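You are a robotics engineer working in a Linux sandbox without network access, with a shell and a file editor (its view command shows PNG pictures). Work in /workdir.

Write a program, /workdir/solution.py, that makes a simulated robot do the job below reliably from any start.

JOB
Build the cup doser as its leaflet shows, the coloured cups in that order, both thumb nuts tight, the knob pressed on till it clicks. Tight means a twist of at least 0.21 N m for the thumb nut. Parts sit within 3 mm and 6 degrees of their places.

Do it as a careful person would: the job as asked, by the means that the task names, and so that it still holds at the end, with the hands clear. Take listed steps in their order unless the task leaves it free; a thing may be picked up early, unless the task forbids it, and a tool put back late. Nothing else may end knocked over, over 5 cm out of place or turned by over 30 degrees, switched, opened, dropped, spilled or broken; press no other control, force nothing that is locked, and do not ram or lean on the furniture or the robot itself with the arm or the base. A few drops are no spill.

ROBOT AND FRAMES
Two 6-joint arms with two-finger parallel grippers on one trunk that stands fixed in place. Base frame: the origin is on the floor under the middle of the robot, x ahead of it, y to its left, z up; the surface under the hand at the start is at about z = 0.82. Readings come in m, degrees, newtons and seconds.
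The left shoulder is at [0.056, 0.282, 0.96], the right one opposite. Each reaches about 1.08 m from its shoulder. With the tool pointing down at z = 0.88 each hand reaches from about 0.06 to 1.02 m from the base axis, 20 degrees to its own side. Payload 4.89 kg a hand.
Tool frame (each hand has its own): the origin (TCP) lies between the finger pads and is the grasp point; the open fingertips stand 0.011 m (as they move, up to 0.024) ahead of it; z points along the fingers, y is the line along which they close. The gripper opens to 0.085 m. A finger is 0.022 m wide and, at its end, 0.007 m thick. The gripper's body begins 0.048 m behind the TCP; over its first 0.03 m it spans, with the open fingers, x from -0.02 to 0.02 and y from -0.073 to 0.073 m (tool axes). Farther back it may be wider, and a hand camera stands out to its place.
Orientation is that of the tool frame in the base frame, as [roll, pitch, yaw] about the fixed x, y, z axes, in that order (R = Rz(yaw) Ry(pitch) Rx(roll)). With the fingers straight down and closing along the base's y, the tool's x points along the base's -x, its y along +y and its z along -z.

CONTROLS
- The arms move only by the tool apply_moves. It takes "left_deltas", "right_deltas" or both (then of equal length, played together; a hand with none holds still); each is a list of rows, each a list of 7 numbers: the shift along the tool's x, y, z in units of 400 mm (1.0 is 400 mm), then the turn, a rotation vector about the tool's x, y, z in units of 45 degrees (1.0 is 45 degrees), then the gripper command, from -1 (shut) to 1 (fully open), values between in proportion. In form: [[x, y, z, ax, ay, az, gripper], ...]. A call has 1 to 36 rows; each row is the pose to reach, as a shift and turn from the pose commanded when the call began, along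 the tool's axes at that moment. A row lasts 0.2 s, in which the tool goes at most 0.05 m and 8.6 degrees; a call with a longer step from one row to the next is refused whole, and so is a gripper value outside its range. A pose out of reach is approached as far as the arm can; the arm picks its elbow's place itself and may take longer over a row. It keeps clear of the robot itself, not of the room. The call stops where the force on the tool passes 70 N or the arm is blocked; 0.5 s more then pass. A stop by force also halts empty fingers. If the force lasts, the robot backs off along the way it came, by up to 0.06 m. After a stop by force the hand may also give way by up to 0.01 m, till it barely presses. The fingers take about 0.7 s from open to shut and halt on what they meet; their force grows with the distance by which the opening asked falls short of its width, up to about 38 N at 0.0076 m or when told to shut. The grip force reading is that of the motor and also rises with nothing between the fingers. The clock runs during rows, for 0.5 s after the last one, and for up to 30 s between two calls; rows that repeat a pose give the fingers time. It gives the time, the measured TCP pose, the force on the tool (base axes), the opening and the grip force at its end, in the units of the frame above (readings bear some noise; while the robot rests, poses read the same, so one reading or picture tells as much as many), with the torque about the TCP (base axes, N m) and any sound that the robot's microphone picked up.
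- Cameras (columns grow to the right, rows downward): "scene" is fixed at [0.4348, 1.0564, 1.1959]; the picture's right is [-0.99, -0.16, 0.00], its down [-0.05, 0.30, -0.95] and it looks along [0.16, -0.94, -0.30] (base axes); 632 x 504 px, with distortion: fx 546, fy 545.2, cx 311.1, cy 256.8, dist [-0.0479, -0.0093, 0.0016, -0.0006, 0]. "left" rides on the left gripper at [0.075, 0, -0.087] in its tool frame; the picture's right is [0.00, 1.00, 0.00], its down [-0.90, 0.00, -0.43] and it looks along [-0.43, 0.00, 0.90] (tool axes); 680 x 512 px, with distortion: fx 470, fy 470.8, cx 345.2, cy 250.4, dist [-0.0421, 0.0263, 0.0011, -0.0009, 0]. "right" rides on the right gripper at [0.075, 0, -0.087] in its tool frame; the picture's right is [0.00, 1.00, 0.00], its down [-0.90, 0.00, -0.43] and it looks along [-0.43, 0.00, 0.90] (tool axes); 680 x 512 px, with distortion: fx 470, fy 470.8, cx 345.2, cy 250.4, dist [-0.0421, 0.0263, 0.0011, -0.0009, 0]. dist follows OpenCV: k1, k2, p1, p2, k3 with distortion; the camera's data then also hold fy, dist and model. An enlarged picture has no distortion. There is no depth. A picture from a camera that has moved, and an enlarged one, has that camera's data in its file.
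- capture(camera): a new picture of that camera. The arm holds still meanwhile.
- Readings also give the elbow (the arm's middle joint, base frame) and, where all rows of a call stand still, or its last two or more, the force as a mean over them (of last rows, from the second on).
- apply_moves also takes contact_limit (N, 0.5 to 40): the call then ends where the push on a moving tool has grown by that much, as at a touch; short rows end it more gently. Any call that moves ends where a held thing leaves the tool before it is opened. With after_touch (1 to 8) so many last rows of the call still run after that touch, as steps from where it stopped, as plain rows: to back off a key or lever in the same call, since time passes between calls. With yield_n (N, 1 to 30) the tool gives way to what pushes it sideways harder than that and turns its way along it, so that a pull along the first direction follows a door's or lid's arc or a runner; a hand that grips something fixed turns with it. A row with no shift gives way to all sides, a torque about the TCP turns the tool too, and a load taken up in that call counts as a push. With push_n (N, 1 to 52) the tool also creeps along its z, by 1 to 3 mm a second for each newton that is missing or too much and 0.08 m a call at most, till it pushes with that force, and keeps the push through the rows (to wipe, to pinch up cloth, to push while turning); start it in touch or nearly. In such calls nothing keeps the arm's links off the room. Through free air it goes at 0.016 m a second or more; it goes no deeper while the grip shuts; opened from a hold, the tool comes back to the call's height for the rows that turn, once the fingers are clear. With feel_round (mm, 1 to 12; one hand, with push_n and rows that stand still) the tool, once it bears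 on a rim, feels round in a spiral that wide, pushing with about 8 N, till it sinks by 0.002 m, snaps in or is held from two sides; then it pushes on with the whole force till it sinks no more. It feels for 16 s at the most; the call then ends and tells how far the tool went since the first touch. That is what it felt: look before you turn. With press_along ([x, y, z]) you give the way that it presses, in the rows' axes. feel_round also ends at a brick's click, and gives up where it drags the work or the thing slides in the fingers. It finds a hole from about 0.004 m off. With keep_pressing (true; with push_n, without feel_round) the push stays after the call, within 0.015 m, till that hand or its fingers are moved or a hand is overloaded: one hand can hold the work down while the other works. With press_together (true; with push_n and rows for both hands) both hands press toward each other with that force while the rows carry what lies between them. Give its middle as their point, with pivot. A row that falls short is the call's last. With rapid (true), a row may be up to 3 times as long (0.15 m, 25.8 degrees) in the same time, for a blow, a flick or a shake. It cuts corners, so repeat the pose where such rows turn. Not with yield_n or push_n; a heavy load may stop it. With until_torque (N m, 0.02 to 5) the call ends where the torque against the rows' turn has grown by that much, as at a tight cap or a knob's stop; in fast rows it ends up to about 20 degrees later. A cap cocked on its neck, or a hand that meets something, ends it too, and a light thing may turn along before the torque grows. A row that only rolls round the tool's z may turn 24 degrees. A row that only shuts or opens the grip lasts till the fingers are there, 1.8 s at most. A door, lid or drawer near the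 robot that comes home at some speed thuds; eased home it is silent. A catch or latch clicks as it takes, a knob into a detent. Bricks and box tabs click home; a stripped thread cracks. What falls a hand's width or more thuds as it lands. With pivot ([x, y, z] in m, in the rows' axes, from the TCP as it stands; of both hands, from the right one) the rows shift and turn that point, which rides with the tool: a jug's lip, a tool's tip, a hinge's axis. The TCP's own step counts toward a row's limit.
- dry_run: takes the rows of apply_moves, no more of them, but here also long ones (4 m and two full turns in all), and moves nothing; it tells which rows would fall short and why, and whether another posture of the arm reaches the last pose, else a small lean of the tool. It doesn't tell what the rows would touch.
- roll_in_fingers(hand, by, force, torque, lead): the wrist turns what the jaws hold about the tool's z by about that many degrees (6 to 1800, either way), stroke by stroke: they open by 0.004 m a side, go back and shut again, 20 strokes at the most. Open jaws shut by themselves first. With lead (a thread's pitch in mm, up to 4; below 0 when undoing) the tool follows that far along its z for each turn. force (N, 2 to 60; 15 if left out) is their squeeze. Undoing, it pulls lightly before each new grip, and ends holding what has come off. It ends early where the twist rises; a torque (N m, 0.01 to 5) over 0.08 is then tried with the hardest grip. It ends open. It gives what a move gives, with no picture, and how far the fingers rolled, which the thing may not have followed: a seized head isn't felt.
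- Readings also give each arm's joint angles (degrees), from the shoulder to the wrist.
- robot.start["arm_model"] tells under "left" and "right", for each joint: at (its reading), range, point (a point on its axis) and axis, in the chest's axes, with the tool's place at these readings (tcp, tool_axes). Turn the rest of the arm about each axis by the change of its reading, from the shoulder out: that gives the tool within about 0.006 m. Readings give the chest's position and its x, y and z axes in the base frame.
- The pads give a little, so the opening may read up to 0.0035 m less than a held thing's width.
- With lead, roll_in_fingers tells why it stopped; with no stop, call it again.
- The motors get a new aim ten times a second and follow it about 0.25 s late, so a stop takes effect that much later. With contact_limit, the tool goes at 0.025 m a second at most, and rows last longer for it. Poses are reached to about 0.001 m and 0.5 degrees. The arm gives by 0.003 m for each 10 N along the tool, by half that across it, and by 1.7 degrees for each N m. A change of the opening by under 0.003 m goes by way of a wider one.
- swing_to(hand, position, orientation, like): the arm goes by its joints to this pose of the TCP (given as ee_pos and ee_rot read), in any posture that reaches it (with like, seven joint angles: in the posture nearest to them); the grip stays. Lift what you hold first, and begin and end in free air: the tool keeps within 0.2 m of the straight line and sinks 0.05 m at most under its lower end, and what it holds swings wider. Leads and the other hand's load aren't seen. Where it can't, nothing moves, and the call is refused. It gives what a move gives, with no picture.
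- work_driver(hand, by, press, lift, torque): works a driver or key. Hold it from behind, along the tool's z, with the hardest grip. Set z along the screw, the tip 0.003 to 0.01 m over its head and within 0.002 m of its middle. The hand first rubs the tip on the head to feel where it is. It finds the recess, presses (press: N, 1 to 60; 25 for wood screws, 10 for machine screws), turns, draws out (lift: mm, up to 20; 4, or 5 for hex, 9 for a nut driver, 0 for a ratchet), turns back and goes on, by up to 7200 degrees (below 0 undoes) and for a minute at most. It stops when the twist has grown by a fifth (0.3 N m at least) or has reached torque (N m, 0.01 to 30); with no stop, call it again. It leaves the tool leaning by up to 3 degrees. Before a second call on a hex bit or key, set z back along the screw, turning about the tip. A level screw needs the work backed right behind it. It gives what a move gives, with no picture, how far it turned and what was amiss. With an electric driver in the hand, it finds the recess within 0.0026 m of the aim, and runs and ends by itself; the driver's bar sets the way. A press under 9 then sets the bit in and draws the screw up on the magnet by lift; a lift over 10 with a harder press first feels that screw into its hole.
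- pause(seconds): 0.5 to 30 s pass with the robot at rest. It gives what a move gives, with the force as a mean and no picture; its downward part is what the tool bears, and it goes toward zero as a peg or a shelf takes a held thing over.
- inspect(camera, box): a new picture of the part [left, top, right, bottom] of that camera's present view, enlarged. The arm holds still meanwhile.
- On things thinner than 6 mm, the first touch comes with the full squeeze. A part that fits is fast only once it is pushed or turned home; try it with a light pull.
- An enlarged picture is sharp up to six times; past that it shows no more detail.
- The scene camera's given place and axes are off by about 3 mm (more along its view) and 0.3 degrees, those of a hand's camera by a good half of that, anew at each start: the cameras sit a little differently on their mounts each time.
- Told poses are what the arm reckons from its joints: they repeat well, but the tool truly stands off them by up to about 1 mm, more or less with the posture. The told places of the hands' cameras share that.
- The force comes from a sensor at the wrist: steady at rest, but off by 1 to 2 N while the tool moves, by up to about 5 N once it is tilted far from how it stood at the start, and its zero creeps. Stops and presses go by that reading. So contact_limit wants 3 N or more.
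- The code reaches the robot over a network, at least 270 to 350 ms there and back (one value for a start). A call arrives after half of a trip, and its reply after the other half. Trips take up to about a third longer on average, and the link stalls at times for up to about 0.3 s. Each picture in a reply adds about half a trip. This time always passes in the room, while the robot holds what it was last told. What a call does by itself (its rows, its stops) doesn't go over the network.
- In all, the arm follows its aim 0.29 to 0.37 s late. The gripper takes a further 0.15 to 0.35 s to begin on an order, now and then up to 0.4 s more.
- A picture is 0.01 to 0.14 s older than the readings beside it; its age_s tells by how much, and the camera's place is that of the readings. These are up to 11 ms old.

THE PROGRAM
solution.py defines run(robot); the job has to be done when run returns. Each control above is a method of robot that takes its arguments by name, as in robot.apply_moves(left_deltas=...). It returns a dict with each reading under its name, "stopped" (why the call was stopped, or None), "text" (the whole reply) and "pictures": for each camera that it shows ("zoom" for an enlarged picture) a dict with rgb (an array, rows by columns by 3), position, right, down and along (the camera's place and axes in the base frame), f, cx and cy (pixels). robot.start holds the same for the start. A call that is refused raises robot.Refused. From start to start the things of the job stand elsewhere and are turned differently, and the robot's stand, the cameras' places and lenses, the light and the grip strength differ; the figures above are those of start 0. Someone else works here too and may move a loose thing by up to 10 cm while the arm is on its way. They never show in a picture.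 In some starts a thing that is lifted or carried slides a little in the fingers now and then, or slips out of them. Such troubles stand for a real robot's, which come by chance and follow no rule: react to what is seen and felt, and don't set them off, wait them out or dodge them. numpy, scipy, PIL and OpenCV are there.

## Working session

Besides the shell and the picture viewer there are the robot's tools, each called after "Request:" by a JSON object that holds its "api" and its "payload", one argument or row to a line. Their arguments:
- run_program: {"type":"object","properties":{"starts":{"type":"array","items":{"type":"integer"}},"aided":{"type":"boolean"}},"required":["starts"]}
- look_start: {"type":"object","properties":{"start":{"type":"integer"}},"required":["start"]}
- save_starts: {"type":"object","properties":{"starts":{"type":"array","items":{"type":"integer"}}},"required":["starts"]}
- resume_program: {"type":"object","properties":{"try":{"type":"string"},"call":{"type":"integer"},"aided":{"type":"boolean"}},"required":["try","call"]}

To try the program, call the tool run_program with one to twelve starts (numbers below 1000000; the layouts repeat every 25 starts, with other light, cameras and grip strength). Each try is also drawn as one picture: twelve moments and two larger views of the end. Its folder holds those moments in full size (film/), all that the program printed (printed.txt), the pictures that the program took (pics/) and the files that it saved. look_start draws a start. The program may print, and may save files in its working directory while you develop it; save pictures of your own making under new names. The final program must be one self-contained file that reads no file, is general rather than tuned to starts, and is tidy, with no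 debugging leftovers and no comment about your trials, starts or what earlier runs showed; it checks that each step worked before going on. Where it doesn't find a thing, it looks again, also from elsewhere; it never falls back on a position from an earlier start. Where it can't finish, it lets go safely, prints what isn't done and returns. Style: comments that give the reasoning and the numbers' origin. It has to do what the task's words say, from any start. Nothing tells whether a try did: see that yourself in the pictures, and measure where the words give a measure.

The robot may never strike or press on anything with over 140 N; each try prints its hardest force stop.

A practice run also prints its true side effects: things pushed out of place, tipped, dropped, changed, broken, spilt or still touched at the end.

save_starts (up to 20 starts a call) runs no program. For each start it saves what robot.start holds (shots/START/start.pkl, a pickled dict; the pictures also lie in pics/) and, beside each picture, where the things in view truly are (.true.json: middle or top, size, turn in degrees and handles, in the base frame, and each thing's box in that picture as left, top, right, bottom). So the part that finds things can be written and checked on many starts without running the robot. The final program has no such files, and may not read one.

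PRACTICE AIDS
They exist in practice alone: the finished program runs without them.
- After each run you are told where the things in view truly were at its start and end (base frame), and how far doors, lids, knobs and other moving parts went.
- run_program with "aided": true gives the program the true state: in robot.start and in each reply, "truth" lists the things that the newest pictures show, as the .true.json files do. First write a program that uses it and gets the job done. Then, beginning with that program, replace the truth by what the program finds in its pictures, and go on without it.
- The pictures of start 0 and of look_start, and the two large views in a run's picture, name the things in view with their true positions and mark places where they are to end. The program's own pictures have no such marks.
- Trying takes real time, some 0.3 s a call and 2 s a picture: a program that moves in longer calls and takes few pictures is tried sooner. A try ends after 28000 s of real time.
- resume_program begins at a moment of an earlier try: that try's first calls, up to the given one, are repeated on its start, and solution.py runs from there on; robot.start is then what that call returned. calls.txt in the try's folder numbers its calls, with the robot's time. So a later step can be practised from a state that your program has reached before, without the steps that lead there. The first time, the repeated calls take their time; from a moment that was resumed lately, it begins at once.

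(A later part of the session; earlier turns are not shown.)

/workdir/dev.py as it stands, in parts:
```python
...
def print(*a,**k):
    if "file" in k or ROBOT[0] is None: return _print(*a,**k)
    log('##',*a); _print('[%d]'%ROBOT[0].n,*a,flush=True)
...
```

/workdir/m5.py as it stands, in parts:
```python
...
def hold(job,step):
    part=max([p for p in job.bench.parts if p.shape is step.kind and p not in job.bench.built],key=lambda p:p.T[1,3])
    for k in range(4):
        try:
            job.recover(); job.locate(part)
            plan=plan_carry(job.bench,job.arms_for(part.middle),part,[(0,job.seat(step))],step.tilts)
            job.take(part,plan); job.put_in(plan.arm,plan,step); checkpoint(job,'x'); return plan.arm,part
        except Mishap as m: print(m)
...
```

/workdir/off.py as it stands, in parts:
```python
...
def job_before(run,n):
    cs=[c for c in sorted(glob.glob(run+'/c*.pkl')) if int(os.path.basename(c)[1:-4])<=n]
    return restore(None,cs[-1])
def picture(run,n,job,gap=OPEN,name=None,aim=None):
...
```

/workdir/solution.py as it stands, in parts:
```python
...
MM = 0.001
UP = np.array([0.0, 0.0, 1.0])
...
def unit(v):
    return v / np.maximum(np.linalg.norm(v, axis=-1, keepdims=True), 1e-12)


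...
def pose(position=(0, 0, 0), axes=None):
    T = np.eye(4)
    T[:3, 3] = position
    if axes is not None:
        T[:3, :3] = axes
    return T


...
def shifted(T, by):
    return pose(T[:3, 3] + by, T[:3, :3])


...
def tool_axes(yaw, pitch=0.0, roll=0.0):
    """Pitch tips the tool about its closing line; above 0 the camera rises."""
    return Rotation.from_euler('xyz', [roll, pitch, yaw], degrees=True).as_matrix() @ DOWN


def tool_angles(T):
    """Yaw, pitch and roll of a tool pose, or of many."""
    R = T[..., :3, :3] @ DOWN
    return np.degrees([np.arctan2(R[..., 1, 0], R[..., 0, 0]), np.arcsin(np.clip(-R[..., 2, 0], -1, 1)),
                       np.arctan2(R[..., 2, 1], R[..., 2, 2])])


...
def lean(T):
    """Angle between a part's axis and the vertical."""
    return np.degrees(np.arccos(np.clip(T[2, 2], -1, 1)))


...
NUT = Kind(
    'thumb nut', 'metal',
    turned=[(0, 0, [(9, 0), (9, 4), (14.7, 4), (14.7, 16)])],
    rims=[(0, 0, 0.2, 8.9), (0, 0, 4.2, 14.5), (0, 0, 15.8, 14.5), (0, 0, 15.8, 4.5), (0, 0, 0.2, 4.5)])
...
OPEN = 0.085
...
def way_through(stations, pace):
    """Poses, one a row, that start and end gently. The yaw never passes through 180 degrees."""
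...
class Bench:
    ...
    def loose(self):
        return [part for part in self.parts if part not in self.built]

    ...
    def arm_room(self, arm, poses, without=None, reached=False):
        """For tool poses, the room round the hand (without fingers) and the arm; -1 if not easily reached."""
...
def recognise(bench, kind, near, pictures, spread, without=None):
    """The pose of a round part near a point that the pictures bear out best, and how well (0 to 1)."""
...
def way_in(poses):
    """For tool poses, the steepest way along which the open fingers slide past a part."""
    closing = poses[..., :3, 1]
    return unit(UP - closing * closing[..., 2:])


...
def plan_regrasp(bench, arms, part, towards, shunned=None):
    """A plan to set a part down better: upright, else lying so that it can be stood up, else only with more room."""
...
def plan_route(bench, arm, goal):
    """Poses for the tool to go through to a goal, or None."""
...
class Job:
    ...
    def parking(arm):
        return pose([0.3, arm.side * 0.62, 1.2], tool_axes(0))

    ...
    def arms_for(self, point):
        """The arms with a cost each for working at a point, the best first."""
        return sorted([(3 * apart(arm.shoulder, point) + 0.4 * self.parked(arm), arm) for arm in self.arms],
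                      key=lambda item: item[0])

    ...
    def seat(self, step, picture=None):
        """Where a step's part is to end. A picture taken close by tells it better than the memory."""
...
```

```bash
cd /workdir && cat dev.py m1.py && sh mk.sh m1.py && cat src/d_arm.py src/e_bench.py
```

```text
# ---- development harness
import pickle, os, time, traceback, re
np.set_printoptions(suppress=True, linewidth=200)
class Counting:
    def __init__(s, robot, n=0): s._r=robot; s.n=n; s.start=robot.start; s.Refused=robot.Refused; s.clock=0
    def __getattr__(s, name):
        f=getattr(s._r,name)
        def g(*a,**k):
            s.n+=1; r=f(*a,**k); s.clock=r.get('clock',s.clock)
            if r.get('heard') and r['heard']!='snap': log('HEARD',r['heard'])
            if r.get('stopped') and 'as much as was asked' not in r['stopped'] and name=='apply_moves': log('STOP',r['stopped'][:140])
            return r
        return g
ROBOT=[None]
def tail(r): return ' | '.join(l for l in r['text'].split('\n') if not re.match(r'(left|right)_|chest|clock|(left|right) joints',l))[:260]
def log(*a):
    if ROBOT[0] is None: return
    with open('log.txt','a') as f: print('[%d]'%ROBOT[0].n,*a,file=f,flush=True)
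_print=print
def print(*a,**k):
    if "file" in k or ROBOT[0] is None: return _print(*a,**k)
    log('##',*a); _print('[%d]'%ROBOT[0].n,*a,flush=True)
def show(pictures,things,others=()):
    for i,p in enumerate(pictures):
        im=p.rgb[...,::-1].copy()
        for t in things:
            if t is None: continue
            P,tg=outline(p,t,others)
            if len(P)<4: continue
            _,miss,clear=find_edges(p,P,tg,0.7*MM)
            for uv,c in zip(p.project(P),clear): cv2.circle(im,tuple(np.round(uv*16).astype(int)),16,(0,255,0) if c>.5 else (255,0,255),-1,cv2.LINE_AA,4)
        cv2.imwrite('o%03d%s.jpg'%(ROBOT[0].n,'ab'[i] if len(pictures)==2 else ''),im[::-1,::-1],[cv2.IMWRITE_JPEG_QUALITY,80])
def checkpoint(job,tag):
    log('=====',tag,'t=%.0f cpu=%.0f'%(ROBOT[0].clock,time.process_time()))
    th=lambda t:(t.T,t.last_seen)
    b=job.bench; steps=[s for p in PANELS for s in p]
    st=dict(n=ROBOT[0].n,tag=tag,base=b.base.T,parts=[th(p) for p in b.parts],built=[b.parts.index(p) for p in b.built],todo=[steps.index(s) for s in job.todo],
        arms=[{k:(b.parts.index(v) if k=='load' and v else v) for k,v in vars(a).items() if k not in('robot','reply','lens')}|dict(lens={k:(v[:,:,:0] if k=='rgb' else v) for k,v in a.lens.items()}) for a in job.arms])
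    pickle.dump(st,open('c%03d.pkl'%st['n'],'wb'))
def restore(robot,path):
    st=pickle.load(open(path,'rb')); r=ROBOT[0]=Counting(robot,st['n']) if robot else None; job=Job.__new__(Job); job.bench=b=Bench(Thing(BASE,st['base']))
    for p,(T,l) in zip(b.parts,st['parts']): p.T,p.last_seen=T,l
    steps=[s for p in PANELS for s in p]
    b.built=[b.parts[i] for i in st['built']]; job.arms=[]; job.todo=[steps[i] for i in st.get('todo',range(15))]
    for d in st['arms']:
        a=Arm.__new__(Arm); a.heard=''; a.jammed=False; vars(a).update(d); a.robot=r; a.reply=robot and robot.start
        if a.load is not None: a.load=b.parts[a.load]
        job.arms.append(a)
    return job
def finish(job,fresh):
    try:
        if fresh: job.prepare(); log('missing',[p.shape.name for p in job.bench.parts if p.T is None])
        job.build(); print('Done.')
    except Trouble as t: print('Stopped:',t,[s.kind.name for s in job.todo]); checkpoint(job,'stopped')
    except Exception: print(traceback.format_exc()[-900:])
    try: job.withdraw()
    except Exception: print(traceback.format_exc()[-900:])
    import resource; log('end t=%.0f cpu=%.0f rss=%d'%(ROBOT[0].clock,time.process_time(),resource.getrusage(0).ru_maxrss/1e3))
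def run(robot):
    ROBOT[0]=Counting(robot); finish(Job(ROBOT[0]),True)
# ---------------------------------------------------------------- arms

OPEN = 0.085
CAMERA = np.array([0.075, 0, -0.087])      # in the tool's axes
CAMERA_ALONG = np.array([-0.431, 0, 0.902])


class Arm:
    """One arm with its gripper and camera."""

    def __init__(self, robot, name):
        self.robot, self.name = robot, name
        self.side = 1 if name == 'left' else -1
        self.mount = np.eye(4)  # the camera's true pose in its told one
        self.white = np.ones(3)  # its colour cast
        self.bias = np.zeros(3)  # added to the told places, so that both arms agree on the base's
        self.opening = OPEN  # as ordered
        self.load, self.grasp = None, None  # the part in the hand, and its pose in the tool's axes
        self.heard = ''  # the sounds picked up during its calls
        self.jammed = False  # against the robot itself
        self.lens = robot.start['pictures'][name]
        self.note(robot.start)
        # Link lengths, from the points that the robot's model gives on the joints' axes.
        model = robot.start['arm_model'][name]
        point, across = np.array(model['point']), np.array(model['axis'][1])
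        self.shoulder = point[0] + robot.start['chest position']
        self.offset = (point[6] - point[0]) @ across
        self.upper, self.fore = (np.linalg.norm(np.cross(point[j] - point[i], across)) for i, j in ((1, 3), (3, 4)))
        self.wrist = abs((point[6] - point[5]) @ model['axis'][5])
        self.hand = (model['tcp'] - point[5]) @ np.array(model['tool_axes'][2])
        self.hand_limit = model['range'][6][1]

    def note(self, reply):
        self.reply = reply
        self.T = pose(reply[self.name + '_ee_pos'] + self.bias, turn('xyz', reply[self.name + '_ee_rot']))
        self.gap = min(reply[self.name + '_finger_gap'], OPEN)
        self.force = np.array(reply[self.name + '_ft_force'])
        self.twist = reply[self.name + '_ft_torque'][2]
        self.last_joint = reply[self.name + '_joint angles'][-1]
        if self.load:
            self.load.T = self.T @ self.grasp
        return reply

    def call(self, control, **arguments):
        try:
            reply = getattr(self.robot, control)(**arguments)
        except self.robot.Refused as refusal:
            raise Mishap('%s was refused: %s' % (control, refusal))
        self.heard += str(reply.get('heard') or '')
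        return reply

    def links(self, poses):
        """For tool poses: which are in easy reach, and where the elbow and the wrist's joints lie."""
        along = poses[:, :3, 2]
        wrist = poses[:, :3, 3] - self.hand * along
        out = wrist - self.shoulder
        level = np.maximum(np.hypot(out[:, 0], out[:, 1]), 0.2)
        swing = np.arctan2(out[:, 1], out[:, 0]) - np.arcsin(self.offset / level)
        ahead = np.column_stack([np.cos(swing), np.sin(swing), 0 * swing])
        across = np.cross(UP, ahead)
        link = np.cross(along, across)
        knuckle = wrist - self.wrist * unit(link)
        outer = knuckle - self.offset * across
        span = outer - self.shoulder
        length = np.linalg.norm(span, axis=1, keepdims=True)
        foot = (length ** 2 + self.upper ** 2 - self.fore ** 2) / (2 * length)
        rise = np.sqrt(np.maximum(self.upper ** 2 - foot ** 2, 0))
        elbow = self.shoulder + foot * unit(span) + rise * np.cross(unit(span), across)
        # The last joint reads 0 with the camera on the side of the wrist's link. It has to get
        # to its angle without passing its limit as the yaw goes there from 0.
        roll = np.degrees(np.arctan2(np.sum(np.cross(poses[:, :3, 0], unit(link)) * along, axis=1),
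                                     -np.sum(poses[:, :3, 0] * unit(link), axis=1)))
        plain = np.degrees(swing - np.arctan2(-poses[:, 0, 1], poses[:, 1, 1]))
        roll = plain + wrapped(roll - plain)
        # Bent outwards, the wrist nears a singular pose; bent inwards by 65 degrees, the hand meets the forearm.
        bend = np.degrees(np.arcsin(np.clip(self.side * np.sum(along * across, axis=1), -1, 1)))
        # The camera stands out, so it may meet the forearm sooner.
        forearm, camera = unit(elbow - outer), poses[:, :3, :3] @ CAMERA + poses[:, :3, 3] - outer
        camera -= forearm * np.maximum(np.sum(camera * forearm, axis=1, keepdims=True), 0)
        easy = ((length[:, 0] < self.upper + self.fore - 0.008) & (length[:, 0] > 0.25) & (bend > -67) & (bend < 50)
                & (np.linalg.norm(camera, axis=1) > 0.1) & (np.abs(roll) < self.hand_limit - 8))
        return easy, elbow, outer, knuckle, wrist

    def reaches(self, *poses):
        return bool(self.links(np.array(poses))[0].all())

    def row(self, T, origin):
        step = inverse(origin) @ T
        spin = Rotation.from_matrix(step[:3, :3]).as_rotvec(degrees=True)
        return [*(step[:3, 3] / 0.4).tolist(), *(spin / 45).tolist(), 2 * float(self.opening) / OPEN - 1]

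    def play(self, rows, **options):
        reply = self.note(self.call('apply_moves', **{self.name + '_deltas': rows}, **options))
        self.jammed |= "the robot's body" in str(reply['stopped'])
        if self.load and ('left the tool' in str(reply['stopped']) or self.gap < 8 * MM):
            part, self.load = self.load, None
            part.lose()
            raise Mishap('the %s slipped out of the fingers' % part.shape.name)
        return reply

    def move(self, *stations, pace=0.04, **options):
        """Go through poses, at most pace a row. Tells whether nothing stopped the move."""
        if self.jammed:  # urged on, the arm may seek another posture and swing through the bench
            raise Trouble('the %s arm is jammed against the robot itself' % self.name)
        path = way_through([self.T, *stations], pace)
        path += [path[-1]] * (1 if options else 2)  # the arm follows 0.3 s late
        origin = self.T
        while path:
            # A call takes 36 rows, and a rotation vector must stay under half a turn.
            count = next((i for i, T in enumerate(path[:36]) if np.trace(origin[:3, :3].T @ T[:3, :3]) < -0.7), 36)
            if self.play([self.row(T, origin) for T in path[:count]], **options)['stopped']:
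                return False
            origin, path = path[:count][-1], path[count:]
        return True

    def grip(self, opening):
        """Order an opening and wait for the fingers."""
        self.opening = min(opening, OPEN)
        return self.play([self.row(self.T, self.T)] * 3)

    def screw(self, degrees, lead):
        """Roll what stands between the fingers clockwise. Tells whether the twist rose."""
        before = self.last_joint
        # Up to 0.08 N m the robot keeps to its light grip.
        reply = self.note(self.call('roll_in_fingers', hand=self.name, by=degrees, torque=0.08, lead=lead))
        log('roll', reply['fingers rolled'], reply['stopped'], self.force, self.last_joint)
        # The wrist ends wound up, maybe by more than half a turn, so its joint tells the way back.
        self.opening, back = self.gap, self.last_joint - before
        self.play([self.row(self.T @ pose(axes=turn('z', angle)), self.T)
                   for angle in np.linspace(0, back, int(abs(back) / 8) + 2)[1:]])
        return bool(reply['stopped'])

    def look(self, at=None, radius=None):
        """A picture; given a ball, an enlarged one of just that."""
        if at is None:
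            return Picture(self.call('capture', camera=self.name)['pictures'][self.name], self)
        lens = self.lens
        rows, columns = lens['rgb'].shape[:2]
        p = carry(inverse(self.T), at) - CAMERA
        depth = max(p @ CAMERA_ALONG, 0.03)
        middle = np.array([p[1], p @ np.cross(CAMERA_ALONG, [0, 1, 0])]) * lens['f'] / depth
        size = np.array([columns, rows])
        half = size / 2 * np.clip(2 * radius * lens['f'] / depth / rows, 0.2, 1)
        middle = np.clip(middle + [lens['cx'], lens['cy']], half, size - half)
        box = np.concatenate([middle - half, middle + half]).round().astype(int).tolist()
        return Picture(self.call('inspect', camera=self.name, box=box)['pictures']['zoom'], self, at)


def way_through(stations, pace):
    """Poses, one a row, that start and end gently. The yaw never passes through 180 degrees."""
    states = np.array([[*T[:3, 3], *tool_angles(T)] for T in stations])
    steps = np.diff(states, axis=0)
    # A row may turn by 8.6 degrees.
    rows = np.maximum(np.linalg.norm(steps[:, :3], axis=1) / pace, np.abs(steps[:, 3:]).sum(axis=1) / 7.5)
    marks = np.concatenate([[0], np.cumsum(rows + 1e-6)])
    speeds = np.ones(int(marks[-1]) + 2)
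    speeds[[0, -1]] = 0.5
    times = np.cumsum(speeds) / speeds.sum() * marks[-1]
    path = np.column_stack([np.interp(times, marks, column) for column in states.T])
    return [pose(state[:3], tool_axes(*state[3:])) for state in path]


def viewpoint(target, distance, yaw, pitch):
    """The tool pose from which the camera looks straight at a target."""
    axes = tool_axes(yaw, pitch)
    return pose(target - axes @ (CAMERA + distance * CAMERA_ALONG), axes)


# ---------------------------------------------------------------- the bench

FAR = 0.04


def finger_points(gap):
    """Points on both fingers, in the tool's axes. They thicken towards their roots."""
    sections = ((0, 11, 7.5), (9, 11, 8), (18, 11, 10), (29, 12, 16), (40, 16, 25), (52, 20, 32))
    return np.array([(x * half * MM, side * (gap / 2 + y * thick * MM), fingertip(gap) - back * MM)
                     for back, half, thick in sections
                     for x in (-1, 0, 1) for y in (0, 1) for side in (-1, 1)])


# Balls (x, y, z, radius) that enclose the hand from its palm to the wrist, in the tool's axes.
HAND_BALLS = MM * np.array(
    [(0, y, z, 21) for y in (-53, -27, 0, 27, 53) for z in (-69, -95)]
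    + [(0, 0, z, 43) for z in (-112, -140, -170)] + [(0, 0, z, 48) for z in (-205, -242, -270)]
    + [(50, 0, -115, 18), (80, 0, -100, 28)])


class Bench:
    """Where everything stands."""

    def __init__(self, base):
        self.base = base
        self.ground = Thing(GROUND, base.T)
        self.fixtures = [Thing(shape, base.T) for shape in FIXTURES] + [Thing(LEAFLET, base.T @ LEAFLET_POSE)]
        self.parts = [Thing(kind) for kind in
                      (COLLAR, WHEEL, *CUP.values(), *CUP.values(), SPACER, SPACER, BRIDGE, NUT, NUT, KNOB, THROAT)]
        self.built = []
        self.perches = []  # poses on pins and in holes in which the part being fitted may have come to rest

    def at(self, x, y, z=0):
        """A point given in millimetres in the base's axes."""
        return carry(self.ground.T, np.array([x, y, z]) * MM)

    def things(self, without=None):
        return [self.base] + [p for p in self.parts if p.T is not None and p is not without]

    def loose(self):
        return [part for part in self.parts if part not in self.built]

    def room(self, points, without=None, radius=0.0, ground=True):
        """How far points are from anything else; more than FAR is not told apart."""
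        least = np.full(points.shape[:-1], FAR + np.max(radius))
        if not points.size:
            return least
        low, high = points.reshape(-1, 3).min(axis=0), points.reshape(-1, 3).max(axis=0)
        for thing in self.things(without) + self.fixtures + [self.ground] * ground:
            hull = carry(thing.T, thing.shape.hull)
            first, last = hull.min(axis=0) - least.max(), hull.max(axis=0) + least.max()
            if (first < high).all() and (last > low).all():
                near = ((points > first) & (points < last)).all(axis=-1)
                least[near] = np.minimum(least[near], thing.shape.distance(carry(inverse(thing.T), points[near])))
        return np.minimum(least - radius, FAR)

    def arm_room(self, arm, poses, without=None, reached=False):
        """For tool poses, the room round the hand (without fingers) and the arm; -1 if not easily reached."""
        easy, elbow, outer, knuckle, wrist = arm.links(poses)
        easy |= reached
        joints = [a + share * (b - a) for a, b, shares in (
            (wrist, knuckle, (0.5, 1, 1.15)), (knuckle, outer, (0.5, 1, 1.15)), (outer, elbow, (0.15, 0.3, 0.5)))
            for share in shares]
        balls = np.concatenate([placed(poses, HAND_BALLS[:, :3]), np.stack(joints, axis=1)], axis=1)
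        radius = np.concatenate([HAND_BALLS[:, 3], np.full(len(joints), 0.052)])
        room = np.full(len(poses), -1.0)
        room[easy] = self.room(balls[easy], without, radius).min(axis=1)
        return room

    def finger_room(self, poses, gap, without=None, ground=True):
        return self.room(placed(poses, finger_points(gap)), without, ground=ground).min(axis=1)

    def height(self, points, without=None):
        """The height of what a part would rest on at these places: bench, board, base, wheel or bridge."""
        x, y, _ = np.moveaxis(carry(inverse(self.ground.T), points) / MM, -1, 0)
        on_board = (x > BOARD_X[0]) & (x < BOARD_X[1]) & (y > BOARD_Y[0]) & (y < BOARD_Y[1])
        z = self.ground.T[2, 3] + np.where(on_board, BOARD_Z, BENCH_Z) * MM
        for thing in self.things(without):
            if thing.shape in (BASE, WHEEL, BRIDGE):
                x, y, _ = np.moveaxis(carry(inverse(thing.T), points), -1, 0)
                if thing.shape is WHEEL:
                    over, top = np.hypot(x, y) < WHEEL.hull[:, 0].max(), 8 * MM
                else:
                    (_, length), (_, width), (_, top) = thing.shape.blocks[0]
                    over = (np.abs(x) < length) & (np.abs(y) < width)
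                z = np.where(over, np.maximum(z, thing.T[2, 3] + top), z)
        return z


def placed(poses, points):
    """Points carried by each of many poses."""
    return np.einsum('nij,mj->nmi', poses[:, :3, :3], points) + poses[:, None, :3, 3]
```

Request:
{"api": "run_program", "payload": {
  "starts": [234,187,190]
}}

```text
start 234: the program ran to its end; ended at 1592 s after 536 calls; force stops 0; side effects: none; picture: runs/037_start234/film.png
truly, at the start (base frame, m): brass collar middle [0.705, 0.539, 0.839], turned 34.0 degrees; cup wheel middle [0.796, 0.365, 0.845], turned -90.0 degrees; green dose cup middle [0.923, -0.163, 0.84], turned -119.0 degrees; yellow dose cup middle [0.735, -0.065, 0.85], turned -127.0 degrees; red dose cup middle [0.914, 0.194, 0.84], turned 112.0 degrees; green dose cup middle [0.709, -0.203, 0.85], turned -48.0 degrees; yellow dose cup middle [0.795, -0.334, 0.84], turned -15.0 degrees; red dose cup middle [0.72, -0.325, 0.84], turned 41.0 degrees; blue bridge middle [0.846, 0.14, 0.846], turned -90.0 degrees; feed throat middle [0.755, -0.259, 0.851], turned -73.0 degrees; black spacer middle [0.678, 0.411, 0.855], turned 42.0 degrees; black spacer middle [0.825, 0.549, 0.855], turned 28.0 degrees; thumb nut middle [0.885, -0.244, 0.832], turned 65.0 degrees; thumb nut middle [0.893, -0.056, 0.828], turned -61.0 degrees; spindle knob middle [0.921, 0.446, 0.831], turned -9.0 degrees; doser base middle [0.72, 0.14, 0.875], turned -90.0 degrees
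truly, at the end (base frame, m): cup wheel middle [0.72, 0.14, 0.879], turned -91.0 degrees; green dose cup middle [0.719, 0.092, 0.866], turned 176.0 degrees; yellow dose cup middle [0.678, 0.165, 0.866], turned -131.0 degrees; red dose cup middle [0.762, 0.164, 0.866], turned 114.0 degrees; green dose cup middle [0.72, 0.188, 0.866], turned -45.0 degrees; yellow dose cup middle [0.761, 0.115, 0.866], turned -12.0 degrees; red dose cup middle [0.678, 0.117, 0.866], turned -9.0 degrees; blue bridge middle [0.72, 0.139, 0.901], turned -90.0 degrees; feed throat middle [0.72, 0.09, 0.921], turned -8.0 degrees; black spacer middle [0.72, 0.245, 0.871], turned 46.0 degrees; black spacer middle [0.72, 0.035, 0.871], turned 32.0 degrees; thumb nut middle [0.72, 0.035, 0.913], turned -132.0 degrees; thumb nut middle [0.72, 0.245, 0.913], turned -87.0 degrees; spindle knob middle [0.72, 0.14, 0.917], turned -5.0 degrees
truly, parts that move: reset button slides from 0 (shut) to 4 (open) mm: -0 at the start, -0 to -0 on the way, -0 at the end; gauge plunger slides from 0 (shut) to 45 (open) mm: -0 at the start, -0 to -0 on the way, -0 at the end
[158] Trying again: the red cup does not go in
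[198] Trying again: the green cup slipped out of the fingers
[308] Trying again: the bridge slipped out of the fingers
[324] Trying again: the fingers did not close on the bridge as they should
[411] Trying again: no free way for the right hand
[416] Trying again: no free way for the right hand
[535] Done.

start 187: the program ran to its end; ended at 1254 s after 425 calls; force stops 0; side effects: none; picture: runs/037_start187/film.png
truly, at the start (base frame, m): brass collar middle [0.507, 0.346, 0.839], turned 93.0 degrees; cup wheel middle [0.646, 0.315, 0.845], turned -90.0 degrees; green dose cup middle [0.522, -0.225, 0.85], turned 98.0 degrees; yellow dose cup middle [0.592, -0.162, 0.85], turned -90.0 degrees; red dose cup middle [0.641, -0.225, 0.85], turned -4.0 degrees; green dose cup middle [0.544, -0.383, 0.834], turned 161.0 degrees; yellow dose cup middle [0.768, -0.165, 0.84], turned 163.0 degrees; red dose cup middle [0.756, -0.237, 0.84], turned 118.0 degrees; blue bridge middle [0.696, 0.09, 0.846], turned -90.0 degrees; feed throat middle [0.712, -0.351, 0.852], turned 87.0 degrees; black spacer middle [0.513, 0.514, 0.855], turned 10.0 degrees; black spacer middle [0.738, 0.528, 0.846], turned -92.0 degrees; thumb nut middle [0.601, -0.375, 0.828], turned -53.0 degrees; thumb nut middle [0.574, -0.099, 0.838], turned -44.0 degrees; spindle knob middle [0.753, 0.426, 0.831], turned -75.0 degrees; gauge plunger middle [0.8, -0.45, 1.096], slid to -0.0 (shut 0.0, open 0.045)
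truly, at the end (base frame, m): cup wheel middle [0.57, 0.09, 0.879], turned -91.0 degrees; green dose cup middle [0.571, 0.137, 0.866], turned 62.0 degrees; yellow dose cup middle [0.528, 0.114, 0.866], turned -93.0 degrees; red dose cup middle [0.612, 0.113, 0.866], turned -9.0 degrees; green dose cup middle [0.569, 0.042, 0.866], turned -143.0 degrees; yellow dose cup middle [0.611, 0.065, 0.866], turned 162.0 degrees; red dose cup middle [0.527, 0.066, 0.866], turned 121.0 degrees; blue bridge middle [0.57, 0.09, 0.901], turned -90.0 degrees; feed throat middle [0.57, 0.042, 0.921], turned 107.0 degrees; black spacer middle [0.57, 0.195, 0.871], turned 10.0 degrees; black spacer middle [0.57, -0.016, 0.871], turned -88.0 degrees; thumb nut middle [0.57, -0.015, 0.913], turned -130.0 degrees; thumb nut middle [0.57, 0.195, 0.913], turned -31.0 degrees; spindle knob middle [0.57, 0.09, 0.917], turned -76.0 degrees; check scale tare button middle [0.499, -0.735, 0.839], slid to -0.0 (shut 0.0, open 0.002)
truly, parts that move: gauge plunger slides from 0 (shut) to 45 (open) mm: -0 at the start, -0 to -0 on the way, -0 at the end; reset button slides from 0 (shut) to 4 (open) mm: -0 at the start, -0 to -0 on the way, -0 at the end; check scale tare button slides from 0 (shut) to 2 (open) mm: -0 at the start, -0 to -0 on the way, -0 at the end
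[424] Done.

start 190: the program ran to its end; ended at 1702 s after 580 calls; force stops 0; side effects: none; picture: runs/037_start190/film.png
truly, at the start (base frame, m): brass collar middle [0.632, 0.426, 0.839], turned -61.0 degrees; cup wheel middle [0.746, 0.315, 0.845], turned -90.0 degrees; green dose cup middle [0.615, -0.321, 0.85], turned -33.0 degrees; yellow dose cup middle [0.877, -0.086, 0.84], turned 7.0 degrees; red dose cup middle [0.838, -0.203, 0.84], turned -54.0 degrees; green dose cup middle [0.598, -0.144, 0.85], turned 3.0 degrees; yellow dose cup middle [0.733, -0.375, 0.84], turned -56.0 degrees; red dose cup middle [0.781, -0.223, 0.85], turned 155.0 degrees; blue bridge middle [0.796, 0.09, 0.846], turned -90.0 degrees; feed throat middle [0.712, -0.152, 0.862], turned 133.0 degrees; black spacer middle [0.863, 0.498, 0.846], turned 121.0 degrees; black spacer middle [0.71, 0.545, 0.846], turned -134.0 degrees; thumb nut middle [0.841, -0.063, 0.834], turned -87.0 degrees; thumb nut middle [0.614, -0.265, 0.838], turned -95.0 degrees; spindle knob middle [0.87, 0.416, 0.831], turned -45.0 degrees; doser base middle [0.67, 0.09, 0.875], turned -90.0 degrees
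truly, at the end (base frame, m): cup wheel middle [0.67, 0.09, 0.879], turned -90.0 degrees; green dose cup middle [0.67, 0.043, 0.866], turned -75.0 degrees; yellow dose cup middle [0.629, 0.114, 0.866], turned 17.0 degrees; red dose cup middle [0.712, 0.113, 0.866], turned -48.0 degrees; green dose cup middle [0.67, 0.139, 0.866], turned -39.0 degrees; yellow dose cup middle [0.711, 0.065, 0.866], turned -54.0 degrees; red dose cup middle [0.629, 0.066, 0.866], turned 152.0 degrees; blue bridge middle [0.67, 0.089, 0.901], turned -90.0 degrees; feed throat middle [0.67, 0.041, 0.921], turned 150.0 degrees; black spacer middle [0.67, -0.016, 0.871], turned 123.0 degrees; black spacer middle [0.67, 0.195, 0.871], turned -137.0 degrees; thumb nut middle [0.67, 0.195, 0.913], turned 1.0 degrees; thumb nut middle [0.67, -0.015, 0.913], turned -123.0 degrees; spindle knob middle [0.67, 0.09, 0.917], turned 167.0 degrees
truly, parts that move: reset button slides from 0 (shut) to 4 (open) mm: -0 at the start, -0 to -0 on the way, -0 at the end; gauge plunger slides from 0 (shut) to 45 (open) mm: -0 at the start, -0 to -0 on the way, -0 at the end
[54] Trying again: the fingers did not close on the collar as they should
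[76] Trying again: the collar slipped out of the fingers
[296] Trying again: the bridge slipped out of the fingers
[579] Done.
```

```bash
cd /workdir && cp final_v8.py solution.py && grep -v stock runs/037_start234/log.txt | awk -F'[][]' '($2>=140 && $2<=215) || ($2>=295 && $2<=335) || ($2>=400 && $2<=450)' | cut -c1-200; echo; grep -v stock runs/037_start190/log.txt | awk -F'[][]' '($2>=44 && $2<=100)' | cut -c1-200; ls runs/037_start234/*.pkl
```

```text
[142] lowered touch [-0.3  0.8  1.3] [ 0.4 -0.3  0.4] 
[143] wheel [-0.38  0.21 18.79] askew -0.38 share 0.88
[143] check yellow cup share 0.84 [ 0.3  0.3 -0.5] lean 0.7
[146] wheel [-0.24  0.19 18.49] askew -0.43 share 0.87
[146] check yellow cup share 0.96 [-0.1  0.3 -0.4] lean 0.5
[146] ===== red cup t=347 cpu=105
[150] close red cup score 0.88 lean 1 [ 0.7193 -0.3248  0.843 ]
[150] plan right tilt 0 cost 4.2 [44. -0. -0.] [-0. -0.  0.]
[152] hover share 0.81 [-0.2 -0.1 -0.1]
[155] grip gap 29.7 of 31.0 miss [-0.2 -0.1  0.4] [ 0.5 -0.4  0. ] 39.4
[158] slid? 0.79
[158] in hand share 0.79 [-2.1 -0.7 -4.3] [-0.1  1.   0.1]
[158] wheel [-0.14  0.29 18.56] askew -0.71 share 0.87
[158] ## Trying again: the red cup does not go in
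[161] slid? 0.73
[161] in hand share 0.73 [-0.4  0.2 -3.5] [ 0. -0. -0.]
[163] down touch [ 0.3 -0.1 -2.1] [ 0.4 -0.3  0.6]
[169] close red cup score 0.89 lean 0 [ 0.7355 -0.0618  0.8528]
[169] plan left tilt 0 cost 4.9 [ 2. -0. -0.] [-1. -0.  0.]
[172] hover share 0.86 [ 0.8 -0.   0. ]
[175] grip gap 30.3 of 31.0 miss [-0.2 -0.1 -0. ] [0.9 0.3 0.5] 39.6
[178] in hand share 0.79 [0.  0.1 0.1] [-0.1  0.6  0.1]
[178] wheel [ 0.42  0.16 18.07] askew -0.83 share 0.89
[182] lowered None [0.4 0.3 0.4] [-0.7  0.4  6. ] 
[183] wheel [ 0.44  0.31 18.45] askew -1.31 share 0.86
[183] check red cup share 0.85 [ 0.7  0.  -0.3] lean 1.0
[186] wheel [ 0.69  0.27 18.24] askew -1.34 share 0.87
[186] check red cup share 0.92 [ 0.7 -0.1 -0.4] lean 0.4
[186] ===== green cup t=447 cpu=116
[191] close green cup score 0.86 lean 1 [ 0.9223 -0.163   0.8425]
[191] plan right tilt -10 cost 5.6 [ -2. -11.   0.] [-41. -10.   0.]
[193] hover share 0.82 [ 0.   0.  -0.1]
[196] grip gap 30.3 of 31.0 miss [ 0.3 -0.3  0.5] [ 0.2 -0.2 -0.3] 39.8
[198] HEARD thud
[198] STOP stopped in row 16 (right hand): the held thing left the tool; the commanded pose is now the measured one
[198] ## Trying again: the green cup slipped out of the fingers
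[203] wheel [ 0.05  0.12 18.57] askew -1.02 share 0.80
[207] close green cup score 0.00 lean 88 [0.7278 0.1012 0.8782]
[297] check spacer share 0.88 [0.8 0.2 0.3] lean 0.1
[297] ===== bridge t=740 cpu=158
[301] close bridge score 0.79 lean 0 [0.8454 0.14   0.8483]
[301] plan left tilt 0 cost 3.5 [90. -0.  0.] [90. -0.  0.]
[303] hover share 0.85 [0.  0.6 0.2]
[306] grip gap 42.0 of 42.0 miss [0.3 0.1 0.1] [-0.2  0.5  0.2] 40.3
[308] STOP stopped in row 8 (left hand): the held thing left the tool; the commanded pose is now the measured one
[308] ## Trying again: the bridge slipped out of the fingers
[319] close bridge score 0.55 lean 12 [0.8405 0.1402 0.8492]
[319] plan left tilt 0 cost 10.6 [ 90.  -0. -12.] [90. -0.  0.]
[321] hover share 0.70 [-2.1  0.5 -0.1]
[324] grip gap 0.0 of 42.0 miss [-0.7 -0.8  1.3] [-1.  -0.2  4.9] 32.7
[324] ## Trying again: the fingers did not close on the bridge as they should
[329] close bridge score 0.15 lean 10 [0.8415 0.1392 0.8483]
[403] twists [0.   0.   0.08 0.12 0.24 0.22 0.32 0.4 ] 40.0 
[405] ===== thumb nut t=1116 cpu=171
[410] close thumb nut score 0.65 lean 45 [ 0.885  -0.2441  0.8345]
[410] shift thumb nut right tilt 40 cost 9.5 [165.  -3.  14.] [-30.  40.   0.] to [ 0.737 -0.046  0.833] lean 0
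[411] ## Trying again: no free way for the right hand
[415] close thumb nut score 0.62 lean 45 [ 0.8851 -0.2441  0.8345]
[415] shift thumb nut right tilt 40 cost 10.2 [165.  -3.  14.] [-30.  40.   0.] to [ 0.737 -0.046  0.833] lean 0
[416] ## Trying again: no free way for the right hand
[420] close thumb nut score 0.62 lean 45 [ 0.885  -0.2442  0.8343]
[420] shift thumb nut right tilt 50 cost 11.8 [167.   6.  14.] [-40.  50.   0.] to [ 0.737 -0.046  0.833] lean 0
[422] hover share 0.78 [-0.4  0.2 -0. ]
[425] grip gap 28.8 of 29.4 miss [0.3 0.1 0.3] [ 0.8 -1.   0.1] 39.9
[429] in hand share 0.89 [-0.5  0.1 -1.3] [0.  0.5 0.6]
[431] down touch [-0.1 -0.2  0.5] [ 1.5 -1.2  0.3]
[437] close thumb nut score 0.84 lean 1 [ 0.7367 -0.0461  0.8404]
[437] plan right tilt 0 cost 4.4 [-31.  -1.   0.] [-0.  0.  0.]
[439] hover share 0.81 [ 0.2 -0.2 -0. ]
[442] grip gap 29.1 of 29.4 miss [0.2 0.8 0.1] [ 1.2 -1.8 -0.1] 40.2
[445] in hand share 0.86 [ 0.2 -0.5  0.5] [-0. -1. -0.]
[445] base [-0.29 -0.15 -0.65] 0.70 121
[449] lowered touch [0.9 0.1 7.7] [ 1.  -0.9  0.8] 
[450] check thumb nut share 0.81 [ 0.5 -0.   7. ] lean 0.1

[44] missing []
[44] ===== collar t=83 cpu=80
[49] close collar score 0.85 lean 1 [0.6328 0.4253 0.8415]
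[49] plan left tilt 0 cost 4.5 [-1. -1.  1.] [-0. -0. -0.]
[51] hover share 0.90 [-0.  -0.2 -0.1]
[54] grip gap 0.0 of 30.0 miss [ 0.4  0.5 -0.4] [-0.3  0.4  0.2] 21.9
[54] ## Trying again: the fingers did not close on the collar as they should
[59] close collar score 0.00 lean 2 [0.6213 0.427  0.841 ]
[69] close collar score 0.78 lean 1 [0.7122 0.4777 0.8408]
[69] plan left tilt 20 cost 5.3 [ 6. 19.  1.] [-0. 20. -0.]
[71] hover share 0.86 [0.2 0.1 0. ]
[74] grip gap 28.9 of 30.0 miss [0.5 0.1 0.2] [-1.1  1.4 -0.6] 29.3
[76] STOP stopped in row 9 (left hand): the held thing left the tool; the commanded pose is now the measured one
[76] ## Trying again: the collar slipped out of the fingers
[86] close collar score 0.78 lean 1 [0.7231 0.474  0.8409]
[86] plan left tilt -20 cost 5.3 [  3. -21.   1.] [  0. -20.  -0.]
[88] hover share 0.94 [ 0.   0.1 -0. ]
[91] grip gap 30.0 of 30.0 miss [0.4 0.3 0.2] [ 0.2 -0.2  1.1] 30.3
[94] in hand share 0.89 [-0.3 -0.5 -0.7] [ 0.   1.3 -0.7]
[94] base [0.09 0.12 0.01] 0.71 339
[98] lowered None [ 0.4 -0.2  0.9] [-0.4  0.9  7.1] 
[99] check collar share 0.88 [ 0.6 -0.1  0.5] lean 1.0
runs/037_start234/c044.pkl
runs/037_start234/c065.pkl
runs/037_start234/c085.pkl
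runs/037_start234/c105.pkl
runs/037_start234/c126.pkl
runs/037_start234/c146.pkl
runs/037_start234/c186.pkl
runs/037_start234/c233.pkl
runs/037_start234/c257.pkl
runs/037_start234/c277.pkl
runs/037_start234/c297.pkl
runs/037_start234/c355.pkl
runs/037_start234/c405.pkl
runs/037_start234/c487.pkl
runs/037_start234/c508.pkl
```

```bash
cd /workdir && awk -F'[][]' '($2>=308 && $2<=355)' runs/037_start234/log.txt | grep -v "stock .* 0\.[012]" | cut -c1-170; cat off.py; uptime; nproc
```

```text
[308] STOP stopped in row 8 (left hand): the held thing left the tool; the commanded pose is now the measured one
[308] ## Trying again: the bridge slipped out of the fingers
[319] close bridge score 0.55 lean 12 [0.8405 0.1402 0.8492]
[319] plan left tilt 0 cost 10.6 [ 90.  -0. -12.] [90. -0.  0.]
[321] hover share 0.70 [-2.1  0.5 -0.1]
[324] grip gap 0.0 of 42.0 miss [-0.7 -0.8  1.3] [-1.  -0.2  4.9] 32.7
[324] ## Trying again: the fingers did not close on the bridge as they should
[329] close bridge score 0.15 lean 10 [0.8415 0.1392 0.8483]
[339] close bridge score 0.79 lean 0 [0.8509 0.1388 0.8483]
[339] plan left tilt 0 cost 4.9 [85.  0.  0.] [90. -0.  0.]
[341] hover share 0.85 [-0.3  0.7  0.2]
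[344] grip gap 42.0 of 42.0 miss [-0.5  0.   0.7] [-0.6 -0.3  3. ] 39.4
[347] in hand share 0.87 [-0.2  1.  -0.7] [0.  0.1 0. ]
[347] base [ 0.06 -0.07  0.36] 0.59 38
[351] lowered None [ 0.2  0.1 -0. ] [-0.7 -0.2  3.2] 
[352] check bridge share 0.86 [ 0.4 -0.1 -0. ] lean 0.2
[355] check bridge share 0.82 [ 0.4 -0.1  0.1] lean 0.1
[355] ===== thumb nut t=869 cpu=167
"""offline helpers: rebuild a Picture of a run at a call number"""
from solution import *
import glob, json, copy
def picfiles(run):
    calls=[int(l.split()[0]) for l in open(run+'/calls.txt') if l.split()[-1] in('capture','inspect')]
    files=sorted(f for f in glob.glob(run+'/pics/*.png') if not os.path.basename(f).startswith('000'))
    return dict(zip(calls,files))
def job_before(run,n):
    cs=[c for c in sorted(glob.glob(run+'/c*.pkl')) if int(os.path.basename(c)[1:-4])<=n]
    return restore(None,cs[-1])
def picture(run,n,job,gap=OPEN,name=None,aim=None):
    f=picfiles(run)[n]; shot=json.load(open(f[:-4]+'.json')); shot['rgb']=cv2.imread(f)[...,::-1].copy()
    name=name or ('left' if 'left' in os.path.basename(f) else 'right')
    arm=copy.copy([a for a in job.arms if a.name==name][0])
    cam=np.column_stack([shot['right'],shot['down'],shot['along']])
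    intool=np.column_stack([[0,1,0],np.cross(CAMERA_ALONG,[0,1,0]),CAMERA_ALONG])
    R=Rotation.from_matrix(cam@intool.T).as_matrix()
    arm.T=pose(np.array(shot['position'])-R@CAMERA+arm.bias,R); arm.gap=gap
    return Picture(shot,arm,aim),arm
 11:27:18 up 20:02,  0 users,  load average: 0.15, 0.13, 0.26
2
```

```bash
cd /workdir && mkdir -p offl && cat src/[a-h]_*.py dev.py m1.py > offl/solution.py && cp off.py offl/ && cd offl && cat > t1.py <<'E'
from off import *
run='/workdir/runs/037_start234'
job=job_before(run,410); b=job.bench
pics=[picture(run,n,job,name='right',aim=np.array([0.885,-0.244,0.8345]))for n in (408,410)]
part=[p for p in b.loose() if p.shape is NUT][0]
thing,score=recognise(b,NUT,np.array([0.885,-0.2441,0.8345]),[p for p,a in pics],12*MM,part); print(score,lean(thing.T)); part.T=thing.T
arm=job.arms[1]; arm.T=pics[1][1].T; arm.gap=OPEN
job.arms[0].T=job.parking(job.arms[0])
step=job.todo[0]; seat=job.seat(step)
plan=plan_regrasp(b,job.arms_for(part.middle),part,seat[:3,3])
print(plan.cost,plan.hold.tilt,tool_angles(plan.take),tool_angles(arm.T),arm.T[:3,3])
goal=shifted(plan.take,0.05*way_in(plan.take)); arm.opening=plan.opening
print('route',plan_route(b,arm,goal) is not None, b.arm_room(arm,np.array([goal]),None))
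start=arm.T
def over(T, height, pull, share):
    yaw, pitch, roll = tool_angles(T)
    by = pull * unit((arm.shoulder - T[:3, 3]) * [1, 1, 0]) + max(height - T[2, 3], 0) * UP
    return pose(T[:3, 3] + by, tool_axes(yaw, share * pitch, share * roll))
for share,pull,height in itertools.product((1,0),(0,0.06,0.14),(0.09,0.15,0.28)):
    height+=b.base.T[2,3]
    route=[over(start, min(height, start[2, 3] + 0.03), 0, 1), over(start, height, pull, share),over(goal, height, pull, share), over(goal, min(height, goal[2, 3] + 0.03), 0, 1), goal]
    path=np.array([start]+way_through([start,*route],0.015))
    r=b.arm_room(arm,path,None)
    print(share,pull,round(height,2),' '.join('%d'%(x*1000) if x>-.5 else 'x' for x in r))
pickle.dump(part.T,open('nutT.pkl','wb'))
E
python3 t1.py
```

```text
0.6524071857758106 44.64718370962346
9.478945727915427 40 [164.86877053  -2.78306321  13.92400827] [49.80959665 -9.60934447  0.03001053] [ 0.85203469 -0.28337526  0.95846238]
route False [0.02008937]
1 0 0.94 23 23 26 32 30 28 20 7 -2 -5 0 8 18 x x x x x x x x x 20
1 0 1.0 23 23 23 23 24 28 35 36 27 13 1 -5 -2 x x x x x x x x x x x x x x x 20
1 0 1.13 23 23 23 23 23 23 23 23 23 24 24 26 32 34 39 40 x x x x x x x x x x x x x x x x x x x x x x x x x x x x x x 20
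1 0.06 0.94 23 27 36 40 40 40 40 40 40 40 40 40 40 40 29 22 19 21 29 40 40 40 40 40 40 40 40 x x x 20
1 0.06 1.0 23 23 23 27 36 40 40 40 40 40 40 40 40 40 40 37 27 20 19 24 33 40 40 40 40 40 40 40 40 39 x x x 20
1 0.06 1.13 23 23 23 24 28 31 35 39 40 40 40 40 40 40 40 40 40 40 40 40 40 40 x x x x x x x x x x x x x x x x x x x x x x x x x 20
1 0.14 0.94 23 27 36 40 40 40 40 40 40 40 40 40 40 40 40 40 40 40 40 40 40 40 40 40 40 40 40 40 40 40 40 40 40 40 40 40 40 x x x 20
1 0.14 1.0 23 23 23 27 36 40 40 40 40 40 40 40 40 40 40 40 40 40 40 40 40 40 40 40 40 40 40 40 40 40 40 40 40 40 40 40 40 40 40 40 x x x 20
1 0.14 1.13 23 23 23 25 32 39 40 40 40 40 40 40 40 40 40 40 40 40 40 40 40 40 40 40 40 40 40 40 40 40 40 40 40 40 40 40 40 40 40 40 40 40 40 40 40 40 40 40 40 x x x x 20
0 0 0.94 23 25 30 38 40 40 32 21 12 7 9 16 25 35 40 40 40 40 40 26 x x 20
0 0 1.0 23 23 23 25 30 38 40 40 32 21 12 7 9 16 25 35 40 40 40 40 40 40 37 x x x 20
0 0 1.13 23 23 23 23 24 24 25 25 26 27 28 31 37 40 x x x x x x x x x x x x x x x x x x x x x x x x x x x x x 20
0 0.06 0.94 23 27 36 40 40 40 40 40 40 40 40 40 40 40 33 30 31 37 40 40 40 40 40 40 29 x x 20
0 0.06 1.0 23 23 23 26 35 40 40 40 40 40 40 40 40 40 40 40 34 30 31 36 40 40 40 40 40 40 40 40 x x x 20
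0 0.06 1.13 23 23 23 24 28 31 35 39 40 40 40 40 40 40 40 40 40 40 40 40 40 40 40 40 40 40 40 40 40 40 40 40 40 40 40 40 40 40 40 x x x x x 20
0 0.14 0.94 23 27 36 40 40 40 40 40 40 40 40 40 40 40 40 40 40 40 40 40 40 40 40 40 40 40 40 40 40 40 40 40 40 40 40 28 x x 20
0 0.14 1.0 23 23 23 27 36 40 40 40 40 40 40 40 40 40 40 40 40 40 40 40 40 40 40 40 40 40 40 40 40 40 40 40 40 40 40 40 40 x x x 20
0 0.14 1.13 23 23 23 25 32 39 40 40 40 40 40 40 40 40 40 40 40 40 40 40 40 40 40 40 40 40 40 40 40 40 40 40 40 40 40 40 40 40 40 40 40 40 40 40 40 40 40 x x x 20
```

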